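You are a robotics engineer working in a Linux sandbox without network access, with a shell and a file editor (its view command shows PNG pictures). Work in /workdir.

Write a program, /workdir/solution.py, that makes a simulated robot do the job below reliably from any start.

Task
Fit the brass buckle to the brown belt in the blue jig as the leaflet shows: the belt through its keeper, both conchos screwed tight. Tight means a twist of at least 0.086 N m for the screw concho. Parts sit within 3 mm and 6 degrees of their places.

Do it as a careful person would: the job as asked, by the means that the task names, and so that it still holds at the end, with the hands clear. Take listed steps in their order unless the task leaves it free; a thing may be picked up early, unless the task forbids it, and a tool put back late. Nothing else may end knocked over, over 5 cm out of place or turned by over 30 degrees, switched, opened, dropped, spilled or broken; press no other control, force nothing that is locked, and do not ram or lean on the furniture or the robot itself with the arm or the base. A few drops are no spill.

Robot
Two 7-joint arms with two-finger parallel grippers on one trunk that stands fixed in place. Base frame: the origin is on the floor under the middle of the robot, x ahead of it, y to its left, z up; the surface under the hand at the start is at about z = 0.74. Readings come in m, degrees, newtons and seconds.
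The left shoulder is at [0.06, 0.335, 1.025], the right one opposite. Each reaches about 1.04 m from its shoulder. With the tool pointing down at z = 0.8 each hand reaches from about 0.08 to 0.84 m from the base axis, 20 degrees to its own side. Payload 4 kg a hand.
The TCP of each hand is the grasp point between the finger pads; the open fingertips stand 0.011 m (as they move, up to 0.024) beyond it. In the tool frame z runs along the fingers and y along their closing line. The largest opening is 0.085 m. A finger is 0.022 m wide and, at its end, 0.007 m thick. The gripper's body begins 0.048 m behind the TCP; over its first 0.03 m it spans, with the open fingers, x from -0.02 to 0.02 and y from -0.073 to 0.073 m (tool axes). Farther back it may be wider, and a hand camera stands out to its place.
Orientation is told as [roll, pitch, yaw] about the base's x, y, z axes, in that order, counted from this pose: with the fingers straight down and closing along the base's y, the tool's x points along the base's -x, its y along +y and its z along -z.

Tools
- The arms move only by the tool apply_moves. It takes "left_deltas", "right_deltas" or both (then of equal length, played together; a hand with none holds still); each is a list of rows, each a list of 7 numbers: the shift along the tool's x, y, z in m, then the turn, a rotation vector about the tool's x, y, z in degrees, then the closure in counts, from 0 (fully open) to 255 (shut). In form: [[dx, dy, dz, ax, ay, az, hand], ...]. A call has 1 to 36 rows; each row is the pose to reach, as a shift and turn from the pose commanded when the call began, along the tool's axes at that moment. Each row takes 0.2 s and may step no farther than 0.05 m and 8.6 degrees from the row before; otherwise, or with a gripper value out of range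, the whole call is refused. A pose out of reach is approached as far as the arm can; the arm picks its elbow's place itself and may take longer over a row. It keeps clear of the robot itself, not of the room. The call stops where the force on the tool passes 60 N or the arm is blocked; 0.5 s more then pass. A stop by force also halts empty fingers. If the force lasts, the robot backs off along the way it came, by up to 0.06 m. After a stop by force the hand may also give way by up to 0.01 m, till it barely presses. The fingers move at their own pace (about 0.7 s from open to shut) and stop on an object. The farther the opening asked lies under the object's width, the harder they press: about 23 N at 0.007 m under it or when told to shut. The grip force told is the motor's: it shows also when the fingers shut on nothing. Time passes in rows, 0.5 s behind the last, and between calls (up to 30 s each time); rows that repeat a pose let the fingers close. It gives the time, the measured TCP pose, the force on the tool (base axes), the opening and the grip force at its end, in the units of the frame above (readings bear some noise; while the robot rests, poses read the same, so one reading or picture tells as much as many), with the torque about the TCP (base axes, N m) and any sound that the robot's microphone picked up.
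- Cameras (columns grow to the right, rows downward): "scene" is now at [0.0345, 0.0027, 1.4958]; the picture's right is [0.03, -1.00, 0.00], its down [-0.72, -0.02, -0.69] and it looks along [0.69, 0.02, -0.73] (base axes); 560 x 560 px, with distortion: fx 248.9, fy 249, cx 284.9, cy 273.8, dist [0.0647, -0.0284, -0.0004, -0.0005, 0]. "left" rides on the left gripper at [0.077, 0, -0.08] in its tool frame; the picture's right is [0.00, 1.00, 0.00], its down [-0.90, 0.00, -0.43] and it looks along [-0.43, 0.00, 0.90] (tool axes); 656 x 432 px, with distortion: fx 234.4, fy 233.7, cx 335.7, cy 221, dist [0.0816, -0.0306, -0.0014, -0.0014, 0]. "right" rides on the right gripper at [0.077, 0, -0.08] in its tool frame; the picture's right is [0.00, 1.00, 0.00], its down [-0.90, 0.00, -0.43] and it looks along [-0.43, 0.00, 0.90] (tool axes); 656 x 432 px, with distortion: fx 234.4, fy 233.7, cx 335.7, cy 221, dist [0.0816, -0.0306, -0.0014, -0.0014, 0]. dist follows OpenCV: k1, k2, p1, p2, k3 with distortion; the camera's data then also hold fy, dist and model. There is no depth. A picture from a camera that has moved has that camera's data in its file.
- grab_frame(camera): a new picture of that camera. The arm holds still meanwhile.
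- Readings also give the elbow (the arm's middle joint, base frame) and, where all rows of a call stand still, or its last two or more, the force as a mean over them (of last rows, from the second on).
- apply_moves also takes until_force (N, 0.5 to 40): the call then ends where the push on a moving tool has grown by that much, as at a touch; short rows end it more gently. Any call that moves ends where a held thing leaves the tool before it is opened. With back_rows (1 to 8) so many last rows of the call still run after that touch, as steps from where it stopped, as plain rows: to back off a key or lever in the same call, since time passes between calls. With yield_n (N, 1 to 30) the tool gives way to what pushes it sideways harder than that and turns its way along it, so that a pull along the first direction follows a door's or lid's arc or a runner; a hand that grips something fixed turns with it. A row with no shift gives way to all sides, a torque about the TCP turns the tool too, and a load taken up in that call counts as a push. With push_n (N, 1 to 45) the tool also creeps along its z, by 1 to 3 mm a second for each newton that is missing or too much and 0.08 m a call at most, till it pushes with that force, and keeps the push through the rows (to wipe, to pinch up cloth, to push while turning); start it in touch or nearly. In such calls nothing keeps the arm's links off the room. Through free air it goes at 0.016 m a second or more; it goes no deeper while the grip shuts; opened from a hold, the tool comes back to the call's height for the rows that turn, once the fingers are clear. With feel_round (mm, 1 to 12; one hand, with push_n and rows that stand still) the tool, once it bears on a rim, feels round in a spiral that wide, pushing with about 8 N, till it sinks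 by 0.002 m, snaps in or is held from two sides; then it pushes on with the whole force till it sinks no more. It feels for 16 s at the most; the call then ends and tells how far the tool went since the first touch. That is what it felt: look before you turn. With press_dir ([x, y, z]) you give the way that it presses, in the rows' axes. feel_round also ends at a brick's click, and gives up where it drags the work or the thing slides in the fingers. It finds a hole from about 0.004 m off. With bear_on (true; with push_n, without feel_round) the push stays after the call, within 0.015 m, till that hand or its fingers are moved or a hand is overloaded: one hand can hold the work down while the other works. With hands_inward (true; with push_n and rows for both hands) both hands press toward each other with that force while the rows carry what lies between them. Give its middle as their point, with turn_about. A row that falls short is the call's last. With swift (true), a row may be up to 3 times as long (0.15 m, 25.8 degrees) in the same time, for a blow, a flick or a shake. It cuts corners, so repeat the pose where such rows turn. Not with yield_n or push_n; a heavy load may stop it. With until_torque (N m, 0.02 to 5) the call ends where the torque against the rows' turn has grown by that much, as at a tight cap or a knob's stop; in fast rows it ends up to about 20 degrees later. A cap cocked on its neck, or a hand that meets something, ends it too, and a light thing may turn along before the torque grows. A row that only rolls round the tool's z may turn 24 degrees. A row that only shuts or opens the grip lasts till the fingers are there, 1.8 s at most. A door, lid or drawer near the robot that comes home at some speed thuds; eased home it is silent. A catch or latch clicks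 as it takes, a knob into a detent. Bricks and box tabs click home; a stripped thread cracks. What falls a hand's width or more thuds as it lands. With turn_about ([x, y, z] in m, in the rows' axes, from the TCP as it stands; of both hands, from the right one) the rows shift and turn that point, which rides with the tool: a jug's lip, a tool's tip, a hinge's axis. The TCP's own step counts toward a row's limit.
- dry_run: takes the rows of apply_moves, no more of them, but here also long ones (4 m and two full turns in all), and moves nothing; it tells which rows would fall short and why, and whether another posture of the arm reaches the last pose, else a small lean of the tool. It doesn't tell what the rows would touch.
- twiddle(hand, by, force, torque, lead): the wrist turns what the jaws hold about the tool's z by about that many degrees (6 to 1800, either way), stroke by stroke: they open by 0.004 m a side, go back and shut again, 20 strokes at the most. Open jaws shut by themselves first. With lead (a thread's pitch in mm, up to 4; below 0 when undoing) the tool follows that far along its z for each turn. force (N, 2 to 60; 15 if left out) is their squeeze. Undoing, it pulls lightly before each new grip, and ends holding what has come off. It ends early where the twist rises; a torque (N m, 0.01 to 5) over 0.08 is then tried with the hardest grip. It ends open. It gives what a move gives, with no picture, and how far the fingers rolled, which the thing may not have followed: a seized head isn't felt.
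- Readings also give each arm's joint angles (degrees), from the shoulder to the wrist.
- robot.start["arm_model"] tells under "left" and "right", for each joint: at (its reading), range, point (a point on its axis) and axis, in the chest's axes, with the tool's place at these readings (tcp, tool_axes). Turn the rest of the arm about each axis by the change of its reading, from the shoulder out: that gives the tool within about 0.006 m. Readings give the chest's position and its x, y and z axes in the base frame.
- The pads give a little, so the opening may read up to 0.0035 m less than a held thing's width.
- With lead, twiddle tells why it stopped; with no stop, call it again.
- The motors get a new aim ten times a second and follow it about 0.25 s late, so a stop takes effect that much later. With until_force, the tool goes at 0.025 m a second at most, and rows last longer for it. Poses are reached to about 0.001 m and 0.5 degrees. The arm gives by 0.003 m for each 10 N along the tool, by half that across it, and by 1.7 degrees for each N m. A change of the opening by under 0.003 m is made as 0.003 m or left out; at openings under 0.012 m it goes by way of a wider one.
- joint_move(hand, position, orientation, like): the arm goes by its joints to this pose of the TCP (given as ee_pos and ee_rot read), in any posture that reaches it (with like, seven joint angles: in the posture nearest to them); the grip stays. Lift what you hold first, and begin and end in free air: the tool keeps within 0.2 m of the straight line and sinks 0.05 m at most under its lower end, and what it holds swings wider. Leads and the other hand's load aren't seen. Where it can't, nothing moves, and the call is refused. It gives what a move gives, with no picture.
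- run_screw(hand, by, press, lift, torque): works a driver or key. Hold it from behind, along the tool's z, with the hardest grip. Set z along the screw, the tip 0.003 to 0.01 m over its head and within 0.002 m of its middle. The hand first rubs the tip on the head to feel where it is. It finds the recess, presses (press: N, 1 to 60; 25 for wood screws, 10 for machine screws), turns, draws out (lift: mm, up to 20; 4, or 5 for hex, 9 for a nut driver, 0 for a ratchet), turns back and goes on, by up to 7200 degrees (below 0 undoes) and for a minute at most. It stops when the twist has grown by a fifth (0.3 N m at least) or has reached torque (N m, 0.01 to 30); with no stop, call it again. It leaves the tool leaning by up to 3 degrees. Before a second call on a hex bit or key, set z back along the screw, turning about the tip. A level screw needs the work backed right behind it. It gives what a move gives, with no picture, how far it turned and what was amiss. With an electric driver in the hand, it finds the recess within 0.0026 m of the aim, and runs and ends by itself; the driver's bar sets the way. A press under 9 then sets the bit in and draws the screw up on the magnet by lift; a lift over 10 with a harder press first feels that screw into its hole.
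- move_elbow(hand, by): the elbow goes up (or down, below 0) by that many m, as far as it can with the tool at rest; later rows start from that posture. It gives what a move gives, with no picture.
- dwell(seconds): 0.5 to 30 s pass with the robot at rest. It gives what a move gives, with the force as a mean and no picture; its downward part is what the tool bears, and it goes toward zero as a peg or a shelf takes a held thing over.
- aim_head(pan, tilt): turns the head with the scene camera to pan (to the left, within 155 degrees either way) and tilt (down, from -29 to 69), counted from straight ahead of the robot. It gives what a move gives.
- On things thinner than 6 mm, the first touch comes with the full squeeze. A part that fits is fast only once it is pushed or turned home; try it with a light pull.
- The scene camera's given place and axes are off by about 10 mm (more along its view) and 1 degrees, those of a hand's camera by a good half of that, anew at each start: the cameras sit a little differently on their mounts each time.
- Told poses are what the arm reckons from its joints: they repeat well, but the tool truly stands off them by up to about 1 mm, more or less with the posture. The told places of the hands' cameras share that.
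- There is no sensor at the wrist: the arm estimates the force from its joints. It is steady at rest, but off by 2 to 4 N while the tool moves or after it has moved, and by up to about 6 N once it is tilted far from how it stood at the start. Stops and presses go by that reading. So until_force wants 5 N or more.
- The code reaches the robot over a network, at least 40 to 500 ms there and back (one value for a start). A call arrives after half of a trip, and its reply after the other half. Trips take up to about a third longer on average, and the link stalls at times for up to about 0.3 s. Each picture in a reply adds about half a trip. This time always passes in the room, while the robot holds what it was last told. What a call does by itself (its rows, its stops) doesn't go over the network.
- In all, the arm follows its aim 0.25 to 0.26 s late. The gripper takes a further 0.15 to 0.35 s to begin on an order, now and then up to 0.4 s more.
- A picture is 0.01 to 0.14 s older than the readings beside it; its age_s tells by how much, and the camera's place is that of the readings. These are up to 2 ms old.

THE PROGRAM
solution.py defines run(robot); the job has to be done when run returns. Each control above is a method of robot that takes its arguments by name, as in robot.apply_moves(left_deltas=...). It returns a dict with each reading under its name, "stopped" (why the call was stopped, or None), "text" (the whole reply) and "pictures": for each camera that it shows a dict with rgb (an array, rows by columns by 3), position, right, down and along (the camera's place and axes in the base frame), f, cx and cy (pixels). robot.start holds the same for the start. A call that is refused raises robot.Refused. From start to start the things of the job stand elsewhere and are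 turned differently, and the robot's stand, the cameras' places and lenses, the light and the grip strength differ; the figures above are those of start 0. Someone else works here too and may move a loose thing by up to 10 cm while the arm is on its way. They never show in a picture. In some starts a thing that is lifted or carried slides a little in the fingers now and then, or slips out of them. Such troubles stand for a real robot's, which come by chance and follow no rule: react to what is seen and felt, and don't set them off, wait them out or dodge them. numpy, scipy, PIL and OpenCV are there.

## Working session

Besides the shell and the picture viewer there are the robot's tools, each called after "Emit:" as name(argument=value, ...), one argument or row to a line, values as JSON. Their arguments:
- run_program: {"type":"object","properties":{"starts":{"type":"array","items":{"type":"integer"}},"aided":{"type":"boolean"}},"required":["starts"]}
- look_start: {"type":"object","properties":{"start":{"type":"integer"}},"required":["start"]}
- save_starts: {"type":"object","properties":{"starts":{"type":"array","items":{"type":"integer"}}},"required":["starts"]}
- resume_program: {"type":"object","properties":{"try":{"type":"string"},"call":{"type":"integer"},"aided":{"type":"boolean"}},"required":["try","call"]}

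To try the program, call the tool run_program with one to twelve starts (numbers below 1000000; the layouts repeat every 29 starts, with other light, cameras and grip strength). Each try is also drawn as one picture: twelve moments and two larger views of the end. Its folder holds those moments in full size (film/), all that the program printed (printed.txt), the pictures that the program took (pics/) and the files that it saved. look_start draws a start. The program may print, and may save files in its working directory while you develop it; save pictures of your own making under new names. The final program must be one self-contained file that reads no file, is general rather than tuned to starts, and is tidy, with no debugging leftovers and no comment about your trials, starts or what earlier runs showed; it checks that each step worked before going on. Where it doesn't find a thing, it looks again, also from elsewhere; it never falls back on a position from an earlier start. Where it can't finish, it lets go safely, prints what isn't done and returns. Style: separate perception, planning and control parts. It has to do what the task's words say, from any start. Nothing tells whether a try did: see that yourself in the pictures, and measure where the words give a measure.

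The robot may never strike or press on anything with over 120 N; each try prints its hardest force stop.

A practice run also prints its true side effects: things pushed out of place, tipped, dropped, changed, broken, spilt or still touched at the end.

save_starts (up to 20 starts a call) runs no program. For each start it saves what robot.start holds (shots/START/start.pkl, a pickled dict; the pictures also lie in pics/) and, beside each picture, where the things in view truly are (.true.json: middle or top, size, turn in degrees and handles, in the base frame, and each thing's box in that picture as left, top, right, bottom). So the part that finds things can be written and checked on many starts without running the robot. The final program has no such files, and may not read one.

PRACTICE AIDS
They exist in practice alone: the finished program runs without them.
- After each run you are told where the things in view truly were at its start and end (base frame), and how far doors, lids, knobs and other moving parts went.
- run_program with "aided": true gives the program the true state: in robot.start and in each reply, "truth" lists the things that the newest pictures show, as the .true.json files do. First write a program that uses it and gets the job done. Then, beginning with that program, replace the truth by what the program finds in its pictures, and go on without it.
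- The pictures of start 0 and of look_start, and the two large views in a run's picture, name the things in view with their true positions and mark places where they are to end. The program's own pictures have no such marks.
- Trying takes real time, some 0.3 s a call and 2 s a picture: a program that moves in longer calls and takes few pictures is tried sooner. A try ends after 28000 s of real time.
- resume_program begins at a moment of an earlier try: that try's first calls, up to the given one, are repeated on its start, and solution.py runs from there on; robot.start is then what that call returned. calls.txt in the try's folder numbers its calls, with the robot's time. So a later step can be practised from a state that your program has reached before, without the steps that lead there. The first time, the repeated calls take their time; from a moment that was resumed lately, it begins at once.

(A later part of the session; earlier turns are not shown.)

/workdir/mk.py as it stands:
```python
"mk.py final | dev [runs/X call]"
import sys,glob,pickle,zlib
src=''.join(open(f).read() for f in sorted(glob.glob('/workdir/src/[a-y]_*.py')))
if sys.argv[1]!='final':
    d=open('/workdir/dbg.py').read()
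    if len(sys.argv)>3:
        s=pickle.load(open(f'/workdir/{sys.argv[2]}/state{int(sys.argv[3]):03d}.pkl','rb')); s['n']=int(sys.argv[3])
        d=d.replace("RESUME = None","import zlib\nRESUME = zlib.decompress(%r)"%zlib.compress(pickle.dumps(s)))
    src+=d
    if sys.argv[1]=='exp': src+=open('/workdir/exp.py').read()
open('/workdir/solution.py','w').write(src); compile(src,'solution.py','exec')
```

```bash
cd /workdir && ls && wc -l src/*.py dbg.py mk.py && cat src/e_recognise.py
```

```text
body.py
cal0.py
cam.py
cases.pkl
cases.py
crop.py
dbg.py
drops.py
dv.py
exp.py
fithold.py
fitjig.py
fitparts.py
jig.pkl
jig2.pkl
jig3.pkl
lay.py
lg.sh
lib0.py
lib1.py
m0.npy
mk.py
mkx.sh
mont.py
off.py
old
ov.py
pics
refine.py
runs
shots
sm.sh
solution.py
src
start0
t.py
t10.py
t11.py
t12.py
t13.py
t14.pkl
t14.py
t15.py
t16.py
t17.py
t18.py
t19.py
t2.pkl
t2.py
t20.py
t21.py
t22.py
t23.py
t3.py
t4.py
t5.py
t6.py
t7.py
t8.py
t9.py
up.py
v
   188 src/a_geom.py
    93 src/b_models.py
   194 src/c_view.py
   228 src/d_find.py
   145 src/e_recognise.py
   429 src/f_plan.py
   164 src/g_arm.py
   560 src/h_job.py
   126 dbg.py
    11 mk.py
  2138 total


# ============================================================== perception: telling what is where

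FLAT = (4, 4, 0.7, 0.2, 0.2, 6)             # spreads for fit: a thing that lies level at a known height,
LOOSE = (4, 4, 3, 4, 4, 6)                  # one that may rest on something,
NESTED = (2, 2, 0.4, 0.2, 0.2, 2)           # one that lies in its nest,
NUDGED = (2, 2, 0.2, 0.1, 0.1, 0.1)         # a round one that stands upright,
PINCHED = (1, 0.3, 0.5, 0.3, 0.8, 0.5)      # one between the pads (tool axes),
SLID = (4, 0.3, 3, 0.3, 5, 0.7)             # the same once it has slid there,
STEADY = (1.5, 1.5, 1.2, 0.25, 0.25, 0.3)   # a fixture that has been measured before,
UNMEASURED = (8, 8, 12, 1.2, 1.2, 3)        # and the jig through a camera whose mount is not known yet

match_of = attrgetter("match")


def on_table(spot):
    return 0.35 < spot[0] < 0.95 and abs(spot[1]) < 0.75


def near(middle, radius):
    """A test for the places on the table that lie within a radius."""
    return lambda spot: on_table(spot) and np.linalg.norm(spot[:2] - middle[:2]) < radius


def confirmed(views, body, others, spread, frame=None, slack=3 * MM, least=0.55):
    """The fit of a body that is expected at its pose, or None if edges and colour do not bear it out."""
    found = fit(views, body, others, spread, frame, slack)
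    if found.match < 0.75:
        found = max(found, fit(views, Body(body.shape, found.pose), others, spread, frame, slack), key=match_of)
    return found if found.match >= least and filling(views, Body(body.shape, found.pose), others) > 0.4 else None


def best_fit(fits):
    return max(filter(None, fits), key=match_of, default=None)


def end_for_end(body):
    return body, body.turned(turn("z", 180))


def find_jig(view):
    """The fit of the jig wherever it stands in a hand camera's picture, or None."""
    return best_fit(confirmed([view], body, [], UNMEASURED, body.pose, 8 * MM)
                    for score, guess in search(view, view.evidence(BLUE), JIG, 180, on_table)[:1] if score > 0.45
                    for body in end_for_end(Body(JIG, guess)))


def find_flat(view, shape, period, area, known, least=0.7):
    """The fit of a thing that lies flat on the table in a hand camera's picture, or None."""
    found = search(view, view.evidence(shape.stuff, known), shape, period, area)
    return best_fit(confirmed([view], body, known, FLAT, least=least)
                    for score, guess in found[:3] if score > 0.4
                    for body in end_for_end(Body(shape, guess))[:period // 180])


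def tumbles(views, shape, spot, attitudes, known):
    """A scorer for a shape near a spot, and the poses at which it fits the views best in each of some attitudes."""
    evidences = [view.evidence(shape.stuff, known) for view in views]
    start, leeway = Body(shape, pose(spot - shape.middle)), 12 * MM + 0.5 * shape.radius
    poses = [place(views, evidences, start.turned(attitude), leeway)[1] for attitude in attitudes]
    return Likeness(views, evidences, shape, spot, known), poses


def find_tumbled(views, expected, spot, attitudes, known):
    """The pose of a thing that lies near a spot, as expected or any other way, or None."""
    likeness, poses = tumbles(views, expected.shape, spot, attitudes, known)
    bodies = [expected] + [Body(expected.shape, where) for _, where in likeness.climb(poses)]
    found = best_fit(confirmed(views, body, known, LOOSE, least=0.45) for body in bodies)
    return found.pose if found else None


def upside_down(concho):
    return concho @ shift(z=7.5 * MM) @ turn("x", 180)


def shows_wrong_face(views, concho):
    """Whether the face that the views show, chased or plain, is not the one that this pose turns upward."""
    face = concho if tilt(concho) < 90 else upside_down(concho)
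    ring = apply(face, np.vstack([np.c_[circle(radius), np.full(24, 7.5)] for radius in (5.5, 7, 8.5)]) * MM)
    mottles = [np.ptp(np.percentile(view.sample(view.project(ring)[0][None], view.tints)[..., 2], (15, 85)))
               for view in views if unit(view.pose[:3, 3] - face[:3, 3]) @ face[:3, 2] > 0.6]
    return bool(mottles) and face[2, 2] > 0.5 and (np.median(mottles) < 0.2) == (tilt(concho) < 90)


def find_concho(views, spot, attitudes, known):
    """The pose of a concho that lies near a spot, spun so that its y axis is level, or None."""
    likeness, poses = tumbles(views, CONCHO, spot, attitudes, known)
    trials = likeness.climb(poses)
    if shows_wrong_face(views, trials[0][1]):
        trials = likeness.climb([upside_down(where) for _, where in trials])
    score, seen = trials[0]
    lean = turn("z", np.degrees(np.arctan2(seen[1, 2], seen[0, 2]))) @ turn("y", tilt(seen))
    return pose(seen[:3, 3]) @ lean if score > 1.5 else None


def find_again(view, body, others):
    """The pose of a thing that should still lie as it was found, or None."""
    found = confirmed([view], body, others, NUDGED if body.shape is CONCHO else FLAT, least=0.5)
    if body.shape is CONCHO and not (found and tilt(body.pose) < 1):
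        score, where = slide(view, view.evidence(STEEL, others), body, 12 * MM)
        return where if score > 0.25 else None
    return found.pose if found else None


def find_held(view, shape, tool, in_hand, others):
    """The pose of a thing between the fingers, also if it has slid, sunk or swung there, or None.

    A small thing's swing does not show in its outline, so only its slide is looked for."""
    shape = HELD_CONCHO if shape is CONCHO else shape
    pads, expected = tool @ shift(z=15 * MM), tool @ in_hand
    found = fit([view], Body(shape, expected), others, PINCHED, pads)
    if found.match < 0.7:
        if shape.radius > 30 * MM:
            guesses = [pads @ turn("y", swing) @ inverse(pads) @ expected for swing in (0, 7, -7, 15, -15)]
            guesses += [shift(z=-sunk * MM) @ expected for sunk in (8, 16, 24) if shape is BELT]
            spread, slack = SLID, 6 * MM
        else:
            guesses = [pose(slid * MM * tool[:3, 0]) @ expected for slid in (2.5, -2.5, 5, -5, 8, -8)]
            spread, slack = PINCHED, 2 * MM
        fits = [(guess, fit([view], Body(shape, guess), others, spread, pads, slack)) for guess in guesses]
        best = best_fit(trial for guess, trial in fits if offset(pads, trial.pose @ inverse(guess) @ pads)[0] < 12 * MM)
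        found = best if best and best.match > found.match + 0.15 else found
    return found.pose if found.match > 0.4 else None


class Clutter:
    """Where a picture shows neither bare table nor a known body."""
    CORNER, STEP = np.array([0.25, -0.8]), 4 * MM

    def __init__(self, view, known):
        spots = self.CORNER + self.STEP * grid(np.arange(200), np.arange(400))
        pixels, inside = view.project(np.dstack([spots, np.full(spots.shape[:2], TABLE)]))
        taken = ndimage.binary_opening(~inside | (view.sample(pixels, view.share(WOOD)) < 0.5), np.ones((2, 2)))
        explained = view.sample(pixels, view.covered(known).astype(np.float32)) > 0.5
        taken &= ~ndimage.binary_dilation(explained, iterations=5)
        self.distances = ndimage.distance_transform_edt(~taken) * self.STEP

    def room(self, points):
        """The least distance, seen from above, between these points and any clutter."""
        cells = (points[:, :2] - self.CORNER) / self.STEP
        return ndimage.map_coordinates(self.distances, cells.T[::-1], order=0, mode="nearest").min(initial=1.0)

    def covers(self, spot):
        return self.room(spot[None]) < self.STEP
```

```bash
cd /workdir && cat src/a_geom.py src/b_models.py src/c_view.py
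```

```text
"""Fits the brass buckle to the brown belt in the blue jig.

The order is the leaflet's: buckle into the jig, keeper into its slot, belt
through the keeper, then both conchos.  Lengths are in m and angles in degrees
unless noted; a pose is a 4 x 4 matrix.
"""
from collections import Counter
from contextlib import suppress
from dataclasses import dataclass
from functools import cached_property, lru_cache, partial
from itertools import product
from operator import attrgetter, itemgetter

import cv2
import numpy as np
from numpy.linalg import inv as inverse
from scipy import ndimage
from scipy.optimize import least_squares
from scipy.spatial.transform import Rotation

MM = 0.001


# ============================================================== geometry

def pose(position=(0, 0, 0), rotation=np.eye(3)):
    matrix = np.eye(4)
    matrix[:3, :3] = rotation
    matrix[:3, 3] = position
    return matrix


def shift(x=0.0, y=0.0, z=0.0):
    return pose((x, y, z))


def turn(axis, degrees):
    return pose(rotation=Rotation.from_euler(axis, degrees, degrees=True).as_matrix())


def apply(matrix, points):
    return np.asarray(points, float) @ matrix[:3, :3].T + matrix[:3, 3]


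def from_twist(twist):
    """The pose for a shift (m) followed by a rotation vector (rad)."""
    return pose(twist[:3], Rotation.from_rotvec(twist[3:]).as_matrix())


def to_twist(matrix):
    return np.r_[matrix[:3, 3], Rotation.from_matrix(matrix[:3, :3]).as_rotvec()]


def unit(vectors):
    return vectors / (np.linalg.norm(vectors, axis=-1, keepdims=True) + 1e-12)


def wrap(degrees):
    return (degrees + 180.0) % 360.0 - 180.0


def heading(matrix):
    """The direction of a pose's x axis, seen from above."""
    return np.degrees(np.arctan2(matrix[1, 0], matrix[0, 0]))


def tilt(matrix):
    return np.degrees(np.arccos(np.clip(matrix[2, 2], -1.0, 1.0)))


def offset(first, second):
    """How far two poses are apart, as a distance and an angle."""
    twist = to_twist(inverse(first) @ second)
    return np.linalg.norm(twist[:3]), np.degrees(np.linalg.norm(twist[3:]))


def grid(xs, ys):
    return np.stack(np.meshgrid(xs, ys), -1)


class Prism:
    """A convex outline drawn out along an axis; all given in mm."""

    def __init__(self, outline, low, high, axis="z", stuff=None):
        outline = np.asarray(outline, float)
        count = len(outline)
        order = {"x": [2, 0, 1], "y": [0, 2, 1], "z": [0, 1, 2]}[axis]
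        rings = [np.c_[outline, np.full(count, end)][:, order] for end in (low, high)]
        self.stuff = stuff
        self.corners = np.vstack(rings) * MM
        self.middle = self.corners.mean(0)
        here, ahead = np.arange(count), (np.arange(count) + 1) % count
        along = np.array([0.0, 0.0, 1.0])[order]
        sides = np.cross(self.corners[ahead] - self.corners[here], along)
        normals = unit(np.vstack([sides, along, along]))
        anchors = self.corners[np.r_[here, 0, count]]
        inward = ((anchors - self.middle) * normals).sum(1) < 0
        normals[inward] *= -1
        self.normals, self.offsets = normals, (normals * anchors).sum(1)
        ends = np.full(count, count)
        # Each edge: its two corners, then its two faces.
        self.edges = np.vstack([np.c_[here, ahead, here, ends],
                                np.c_[here + count, ahead + count, here, ends + 1],
                                np.c_[ahead, ahead + count, here, ahead]])

    def cast(self, origin, rays):
        """Distance along each ray to the solid (inf for a miss) and the face that it meets."""
        slope = rays @ self.normals.T
        slope[np.abs(slope) < 1e-9] = 1e-9
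        reach = (self.offsets - self.normals @ origin) / slope
        entries = np.where(slope < 0, reach, -np.inf)
        near, far = entries.max(1), np.where(slope > 0, reach, np.inf).min(1)
        return np.where((near <= far) & (near > 0), near, np.inf), entries.argmax(1)


def box(xs, ys, zs, stuff=None):
    outline = [(xs[0], ys[0]), (xs[1], ys[0]), (xs[1], ys[1]), (xs[0], ys[1])]
    return Prism(outline, zs[0], zs[1], stuff=stuff)


def circle(radius, centre=(0, 0), sides=24):
    angles = np.arange(sides) * 2 * np.pi / sides
    return np.c_[np.cos(angles), np.sin(angles)] * radius + centre


class Shape:
    """A rigid thing made of prisms, with points along their edges; creases tells if inner edges can be trusted."""

    def __init__(self, stuff, prisms, spacing=1.5 * MM, creases=True):
        self.stuff, self.prisms, self.creases = stuff, prisms, creases
        for prism in prisms:
            prism.stuff = stuff if prism.stuff is None else prism.stuff
        self.corners = np.vstack([prism.corners for prism in prisms])
        self.middle = (self.corners.min(0) + self.corners.max(0)) / 2
        self.radius = np.linalg.norm(self.corners - self.middle, axis=1).max()
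        points, tangents, faces = [], [], []
        for prism in prisms:
            for first, second, face_a, face_b in prism.edges:
                start, span = prism.corners[first], prism.corners[second] - prism.corners[first]
                count = max(1, int(np.linalg.norm(span) / spacing))
                for share in (np.arange(count) + 0.5) / count:
                    points.append(start + share * span)
                    tangents.append(span)
                    faces.append(prism.normals[[face_a, face_b]])
        self.points, self.tangents, self.faces = np.array(points), unit(np.array(tangents)), np.array(faces)


@dataclass
class Body:
    """A shape at a pose."""
    shape: Shape
    pose: np.ndarray

    @property
    def middle(self):
        return apply(self.pose, self.shape.middle)

    @property
    def corners(self):
        return apply(self.pose, self.shape.corners)

    @property
    def points(self):
        return apply(self.pose, self.shape.points)

    def turned(self, rotation):
        """The body turned about its middle."""
        return Body(self.shape, pose(self.middle) @ rotation @ pose(-self.middle) @ self.pose)


def cast(bodies, origin, rays):
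    """For unit rays from one origin: the distance, normal, material and body of what they meet."""
    depth, normals = np.full(len(rays), np.inf), np.zeros((len(rays), 3))
    stuff, owner = np.full(len(rays), WOOD), np.full(len(rays), -1)
    for index, body in enumerate(bodies):
        start, local = apply(inverse(body.pose), origin), rays @ body.pose[:3, :3]
        towards = body.shape.middle - start
        near = np.flatnonzero(towards @ towards - (local @ towards) ** 2 < body.shape.radius ** 2)
        for prism in body.shape.prisms if len(near) else ():
            distance, face = prism.cast(start, local[near])
            closer = distance < depth[near]
            hit = near[closer]
            depth[hit], stuff[hit], owner[hit] = distance[closer], prism.stuff, index
            normals[hit] = prism.normals[face[closer]] @ body.pose[:3, :3].T
    return depth, normals, stuff, owner


WOOD, BLUE, BRASS, LEATHER, STEEL, DARK, UNKNOWN = range(7)


# ============================================================== the things and their sizes

def jig_shape():
    """Origin on the table under the base's middle; x runs from the end stop towards the belt's coil."""
    prisms = [box((-135, 135), (-41.7, 41.7), (0, 13)),
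              box((-131.3, 17.6), (-12.8, 12.8), (13, 19.6)),
              Prism([(-131.3, 19.6), (-120, 19.6), (-120, 23.4), (-122, 24.6), (-131.3, 24.6)], -12.8, 12.8, "y"),
              box((17.6, 31), (-11.6, 11.6), (13, 23.4)),
              box((31, 45.6), (-20.5, 20.5), (13, 19.6)),
              box((45.6, 130.2), (-23.8, 23.8), (13, 23.9))]
    for side in (1, -1):
        ledge = np.array([(10.7, 13), (27.8, 13), (27.8, 23.9), (11.6, 23.9), (10.7, 21.7)])
        rail = np.array([(-67.3, 16.8), (-67.3, 27.8), (29.4, 27.8), (29.4, 20.2), (18.1, 16.8)])
        slot_end = np.array([(20.5, 13), (27.8, 13), (27.8, 25.9), (21.3, 25.9), (20.5, 24.5)])
        prisms += [Prism(ledge * (side, 1), -67.3, 31, "x"), Prism(rail * (1, side), 23.9, 26.6),
                   Prism(slot_end * (side, 1), 32, 45, "x")]
        prisms += [Prism(circle(4, (x, side * 33.1), 12), 13, 13.3, stuff=STEEL) for x in (-125, 123)]
    return Shape(BLUE, prisms, spacing=2 * MM)


def holder_shape():
    screws = [Prism(circle(4, (side * 45, -side * 11), 12), 15.6, 16, stuff=STEEL) for side in (1, -1)]
    return Shape(LEATHER, [box((-52, 52), (-19, 19), (0, 15.6)), *screws])


def buckle_shape():
    """Origin on the underside; x runs from the frame towards the tang's end."""
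    prisms = [box((-18.7, 67.7), (-9.9, 9.9), (0, 3.6)), box((-24.1, -18.7), (-22.5, 22.5), (0, 8.1)),
              Prism([(-68, -17.9), (-68, 17.9), (-62.9, 22.5), (-62.9, -22.5)], 0, 8.1),
              box((-62.9, -24.1), (17.2, 22.5), (0, 8.1)), box((-62.9, -24.1), (-22.5, -17.2), (0, 8.1)),
              box((-68, -21), (-1, 1), (8.1, 11.2))]
    prisms += [Prism(circle(2.8, (x, 0), 10), -0.05, 3.65, stuff=DARK) for x in TANG_HOLES]
    return Shape(BRASS, prisms, spacing=1 * MM)


def keeper_shape():
    """Origin on the underside; the belt goes through along x."""
    bars = [box((-6, 6), (-19.1, 19.1), heights) for heights in ((0, 2), (12.2, 14.2))]
    ends = [box((-6, 6), sides, (2, 12.2)) for sides in ((17.1, 19.1), (-19.1, -17.1))]
    return Shape(BRASS, bars + ends, spacing=0.7 * MM, creases=False)


def belt_shape():
    """Origin on the underside; x runs from the tip towards the coil."""
    strap = [(-99.5, -13), (-99.5, 13), (-96.5, 16), (67, 16), (67, -16), (-96.5, -16)]
    holes = [Prism(circle(3.5, (x, 0), 10), -0.05, 3.85, stuff=UNKNOWN) for x in BELT_HOLES]
    return Shape(LEATHER, [Prism(strap, 0, 3.8), Prism(circle(32, (67, 34), 36), -16, 16, "y"), *holes])


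def concho_shape(mirrored):
    """Origin under the head, whose side takes on the look of what it mirrors."""
    head = [Prism(circle(10.6), 7.48, 7.5), Prism(circle(10.65), 0.02, 7.48, stuff=mirrored),
            Prism(circle(10.6), 0, 0.02)]
    dome = [Prism(circle(7, sides=12), 7.5, 9.5), Prism(circle(3.5, sides=12), 9.5, 11)]
    return Shape(STEEL, [*head, *dome, Prism(circle(2.1, sides=12), -7, 0, stuff=UNKNOWN)], 1 * MM, creases=False)


def tip_length(opening):
    """How far the fingertips stand beyond the TCP: they swing forward as they shut."""
    return np.sqrt((57.1 * MM) ** 2 - (opening / 2 - 5.5 * MM) ** 2) - 33.2 * MM


@lru_cache(maxsize=None)
def hand_shape(opening_mm):
    """The gripper in the tool's frame: palm, wrist, camera, and each finger with its two links."""
    def link(start, end, half):
        span = unit(np.subtract(end, start)) * half
        across = span[::-1] * (1, -1)
        return np.array([start - span + across, start - span - across, end + span - across, end + span + across])

    face, tip = opening_mm / 2, tip_length(opening_mm * MM) / MM
    swing = np.radians(41.1) - np.arcsin((face - 4.9) / 57.1)
    knuckle = np.array([30.6 + 31.7 * np.cos(swing - 0.12), -83.5 + 31.7 * np.sin(swing - 0.12)])
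    pieces = [(np.array([(face, tip), (face + 7.5, tip), (face + 7.5, tip - 38), (face, tip - 38)]), 11),
              (np.array([(face + 7, tip - 9), (face + 11, tip - 12), (face + 20, tip - 40), (face + 30, tip - 47),
                         (face + 28, tip - 57), (face + 2, tip - 48)]), 11),
              (link((12.7, -77), (face + 7.8, tip - 45), 6.5), 19.5),
              (link(knuckle, (face + 25.3, tip - 51), 7), 14)]
    prisms = [Prism(outline * (side, 1), -half, half, "x") for outline, half in pieces for side in (1, -1)]
    prisms += [Prism([(-16, -66), (16, -66), (38, -90), (38, -140), (-38, -140), (-38, -90)], -42, 42, "y"),
               Prism(circle(55, sides=12), -300, -140)]
    return Shape(UNKNOWN, prisms, spacing=5 * MM)


TANG_HOLES = (9.8, 53.8)        # mm along the buckle
BELT_HOLES = (-71.8, -27.8)     # mm along the belt
BELT_TIP = (-99.5 * MM, 0, 0)
JIG, HOLDER = jig_shape(), holder_shape()
CONCHO, HELD_CONCHO = concho_shape(WOOD), concho_shape(UNKNOWN)
BUCKLE, KEEPER, BELT = buckle_shape(), keeper_shape(), belt_shape()
CAMERA = Shape(UNKNOWN, [box((40, 105), (-25, 25), (-115, -68))], spacing=8 * MM)


# ============================================================== perception: pictures and edges

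TABLE = 0.74
WOOD_TINT = np.array([0.08, 0.22, 5.05])


def wood_tint(seen):
    """The tint of the table's wood, with the camera's colour cast: the commonest of those seen on the table."""
    seen = seen[(np.abs(seen - WOOD_TINT) < (0.35, 0.4, 0.7)).all(1)]
    if len(seen) < 50:
        return WOOD_TINT
    alike = (np.abs(seen[::len(seen) // 200 + 1, None] - seen) < (0.05, 0.06, 0.3)).all(2)
    return np.median(seen[alike[alike.sum(1).argmax()]], axis=0)


class View:
    """One picture, its lens, the camera's pose and the robot's own parts that stand in the way."""

    def __init__(self, picture):
        self.rgb = picture["rgb"].astype(np.float32)
        self.focal = np.array([picture["f"], picture.get("fy", picture["f"])])
        self.centre = np.array([picture["cx"], picture["cy"]])
        self.lens = np.array(picture.get("dist", np.zeros(5)), float)
        left, _, right = np.linalg.svd(np.c_[picture["right"], picture["down"], picture["along"]])
        self.told = pose(picture["position"], left @ right)
        self.pose = self.told
        self.screens = []
        radii = np.linspace(0.0, 1.65, 166)
        growth = 1 + 3 * self.lens[0] * radii ** 2 + 5 * self.lens[1] * radii ** 4 + 7 * self.lens[4] * radii ** 6
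        self.widest = radii[np.cumprod(growth > 0.55) > 0].max()

    def _bend(self, flat):
        k1, k2, p1, p2, k3 = self.lens
        x, y = flat[..., 0], flat[..., 1]
        square = x * x + y * y
        gain = 1 + square * (k1 + square * (k2 + square * k3))
        return np.stack([x * gain + 2 * p1 * x * y + p2 * (square + 2 * x * x),
                         y * gain + p1 * (square + 2 * y * y) + 2 * p2 * x * y], -1)

    def project(self, points, margin=2):
        """Pixels of points in the base frame, and which of them lie in the picture."""
        local = apply(inverse(self.pose), points)
        flat = local[..., :2] / np.maximum(local[..., 2:], 1e-3)
        inside = np.linalg.norm(flat, axis=-1) < self.widest
        pixels = self._bend(np.where(inside[..., None], flat, 0.0)) * self.focal + self.centre
        size = np.array(self.rgb.shape[1::-1]) - 1
        return pixels, inside & (pixels >= margin).all(-1) & (pixels <= size - margin).all(-1)

    def local_rays(self, pixels):
        bent = (np.asarray(pixels, float) - self.centre) / self.focal
        flat = bent.copy()
        for _ in range(10):
            flat = np.clip(flat + bent - self._bend(flat), -2.0, 2.0)
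        return unit(np.concatenate([flat, np.ones_like(flat[..., :1])], -1))

    def rays(self, pixels):
        return self.local_rays(pixels) @ self.pose[:3, :3].T

    def cast(self, bodies, pixels):
        return cast(bodies, self.pose[:3, 3], self.rays(pixels))

    def at_height(self, pixels, height):
        rays, origin = self.rays(pixels), self.pose[:3, 3]
        return origin + rays * (height - origin[2]) / np.minimum(rays[..., 2:], -1e-3)

    def sample(self, pixels, image=None):
        """Values at a two-dimensional array of pixels."""
        pixels = pixels.astype(np.float32)
        return cv2.remap(self.rgb if image is None else image, pixels[..., 0], pixels[..., 1],
                         cv2.INTER_LINEAR, borderMode=cv2.BORDER_REPLICATE)

    def covered(self, bodies, material=None):
        """The pixels that these bodies take up, or those of their parts of one material, with a little to spare."""
        rows, columns = self.rgb.shape[:2]
        pixels = grid(np.arange(1, columns, 3), np.arange(1, rows, 3))
        _, _, stuff, owner = self.cast(bodies, pixels.reshape(-1, 2))
        hit = (owner >= 0 if material is None else stuff == material).reshape(pixels.shape[:2])
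        mask = cv2.resize(hit.astype(np.uint8), (columns, rows), interpolation=cv2.INTER_NEAREST)
        return cv2.dilate(mask, np.ones((5, 5), np.uint8)) > 0

    @cached_property
    def tints(self):
        """How much redder, yellower and brighter each pixel is than the table's wood (as logarithms)."""
        logs = np.log(cv2.GaussianBlur(self.rgb, (0, 0), 0.7) + 8)
        tints = np.dstack([logs[..., 0] - logs[..., 1], logs[..., 1] - logs[..., 2], logs[..., 1]])
        spots = grid(np.arange(0.42, 0.85, 0.008), np.arange(-0.45, 0.55, 0.008)).reshape(-1, 2)
        pixels, inside = self.project(np.c_[spots, np.full(len(spots), TABLE)])
        return (tints - wood_tint(tints[tuple(pixels[inside].astype(int).T[::-1])])).astype(np.float32)

    def share(self, stuff):
        """How much each pixel looks like a material, from 0 to 1."""
        red, yellow, bright = np.moveaxis(self.tints, 2, 0)
        tests = {BRASS: lambda: [(yellow - 1.2 * red, 0.08, 0.24), (yellow, -0.04, 0.08)],
                 LEATHER: lambda: [(red - 0.6 * yellow, 0.06, 0.15), (red, 0.0, 0.07)],
                 BLUE: lambda: [(-yellow, 0.25, 0.35), (-red, 0.08, 0.17)],
                 STEEL: lambda: [(-yellow, 0.04, 0.12), (bright, -0.6, -0.35), (-np.abs(red + 0.06), -0.14, -0.08)],
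                 WOOD: lambda: [(-np.abs(yellow), -0.17, -0.1), (-np.abs(red), -0.11, -0.06)]}[stuff]()
        return np.min([np.clip((value - low) / (high - low), 0, 1) for value, low, high in tests], axis=0)

    def evidence(self, stuff, known=(), hidden=()):
        """The share of a material, left undecided on known bodies of it, on hidden ones and on the robot."""
        undecided = self.covered(known, stuff) | self.covered([*self.screens, *hidden])
        return np.where(undecided, 0.5, self.share(stuff)).astype(np.float32)


@dataclass
class Edges:
    """Edge points of a shape, each with the plane through the camera in which it was seen.

    outward is 1 or -1 for the side of that plane that lies off the shape, and 0 for an inner edge."""
    index: np.ndarray
    planes: np.ndarray
    outward: np.ndarray
    weights: np.ndarray
    expected: int

    def errors(self, local_points):
        """How far, in pixels, these points in the camera's frame lie off their planes."""
        return (self.planes * unit(local_points)).sum(1)


COLOURS = np.array([(150, 138, 105), (45, 66, 100), (140, 108, 36), (80, 50, 42),
                    (170, 172, 175), (32, 33, 34), (128, 128, 128)], float)


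def clear_edges(view, body, others, margin=2.2):
    """The edge points of a body that are in plain sight and have no second edge within a margin of pixels.

    Gives their indices, pixels, directions across the edge, outward sides and the materials on both sides."""
    shape, origin = body.shape, view.pose[:3, 3]
    points = body.points
    facing = np.einsum("nfk,nk->nf", shape.faces, (origin - points) @ body.pose[:3, :3]) > 0
    sharp = (shape.faces[:, 0] * shape.faces[:, 1]).sum(1) < 0.8
    pixels, inside = view.project(points, margin=6)
    index = np.flatnonzero(inside & facing.any(1) & (sharp | ~facing.all(1)))
    bodies = [body, *others]
    distance = np.linalg.norm(points[index] - origin, axis=1)
    index = index[cast(bodies, origin, unit(points[index] - origin))[0] > distance - 0.3 * MM]
    pixels = pixels[index]
    along = view.project(points[index] + 0.1 * MM * shape.tangents[index] @ body.pose[:3, :3].T)[0] - pixels
    across = unit(along)[:, ::-1] * (1, -1)
    probes = pixels + np.array([-margin, -0.3, 0.3, margin])[:, None, None] * across
    depth, normals, stuff, owner = view.cast(bodies, probes.reshape(-1, 2))
    own = ((owner == 0) & (stuff != WOOD)).astype(int).reshape(4, -1)
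    depth, normals, stuff = np.minimum(depth, 9).reshape(4, -1), normals.reshape(4, -1, 3), stuff.reshape(4, -1)

    def alike(a, b, step):
        smooth = (np.linalg.norm(normals[a] - normals[b], axis=1) < 0.55) & (np.abs(depth[a] - depth[b]) < step)
        return (stuff[a] == stuff[b]) & (smooth | (stuff[a] == WOOD) | (own[a] + own[b] == 2) & (not shape.creases))

    good = alike(0, 1, 5 * MM) & alike(2, 3, 5 * MM) & ~alike(1, 2, 2.5 * MM) & (stuff != UNKNOWN).all(0)
    good &= own[1] + own[2] > 0
    return index[good], pixels[good], across[good], (own[1] - own[2])[good], stuff[1:3, good].T


def find_edges(view, body, others, reach, creases=True, margin=2.2):
    """Looks for each of a body's edge points within a reach of pixels."""
    edges = clear_edges(view, body, others, margin)
    if not creases:
        edges = [array[edges[-1][:, 0] != edges[-1][:, 1]] for array in edges]
    index, pixels, across, outward, stuff = edges
    if not len(index):
        return Edges(index, np.zeros((0, 3)), outward, np.zeros(0), 0)
    mixed = stuff[:, 0] != stuff[:, 1]
    step = 0.25
    offsets = np.arange(-reach - 3, reach + 3 + step, step)
    along = across[:, ::-1] * (1, -1)
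    line = pixels[:, None] + offsets[None, :, None] * across[:, None]
    profile = np.mean([view.sample(line + side * along[:, None]) for side in (-1, 0, 1)], axis=0)
    slope = ndimage.gaussian_filter1d(profile, 0.6 / step, axis=1, order=1, mode="nearest") / step
    size = np.linalg.norm(slope, axis=2)

    # Between two materials the change of colour has to go the expected way.
    logs = np.log(profile + 12)
    change = ndimage.gaussian_filter1d(logs, 1.0 / step, axis=1, order=1, mode="nearest") / step
    wanted = np.log(COLOURS[stuff[:, 1]] + 12) - np.log(COLOURS[stuff[:, 0]] + 12)
    shade = np.where((stuff == DARK).any(1), 0.0, 0.85)[:, None]
    wanted = unit(wanted - shade * wanted.mean(1, keepdims=True))
    change = change - shade[:, None] * change.mean(2, keepdims=True)
    score = np.where(mixed[:, None], np.einsum("nsk,nk->ns", change, wanted) / 0.02, size / 3.0)

    peak = (size[:, 1:-1] >= size[:, :-2]) & (size[:, 1:-1] > size[:, 2:]) & (np.abs(offsets[1:-1]) <= reach)
    ranking = np.where(peak, score[:, 1:-1] * np.exp(-0.5 * (offsets[1:-1] / reach) ** 2), 0.0)
    best, rows = ranking.argmax(1) + 1, np.arange(len(index))
    before, top, after = (size[rows, best + side] for side in (-1, 0, 1))
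    offset = offsets[best] + step * 0.5 * (before - after) / np.minimum(before - 2 * top + after, -1e-6)
    found = (ranking.max(1) > 0) & (score[rows, best] > 1.0)
    spot = pixels + np.where(found, offset, 0.0)[:, None] * across
    planes = unit(np.cross(view.local_rays(spot - 0.5 * along), view.local_rays(spot + 0.5 * along)))
    planes /= (planes * view.local_rays(spot + across)).sum(1, keepdims=True)
    weights = np.clip(top / 12.0, 0.2, 1.0) * np.where(mixed, 1.0, 0.6)
    return Edges(index[found], planes[found], outward[found], weights[found], len(index))
```

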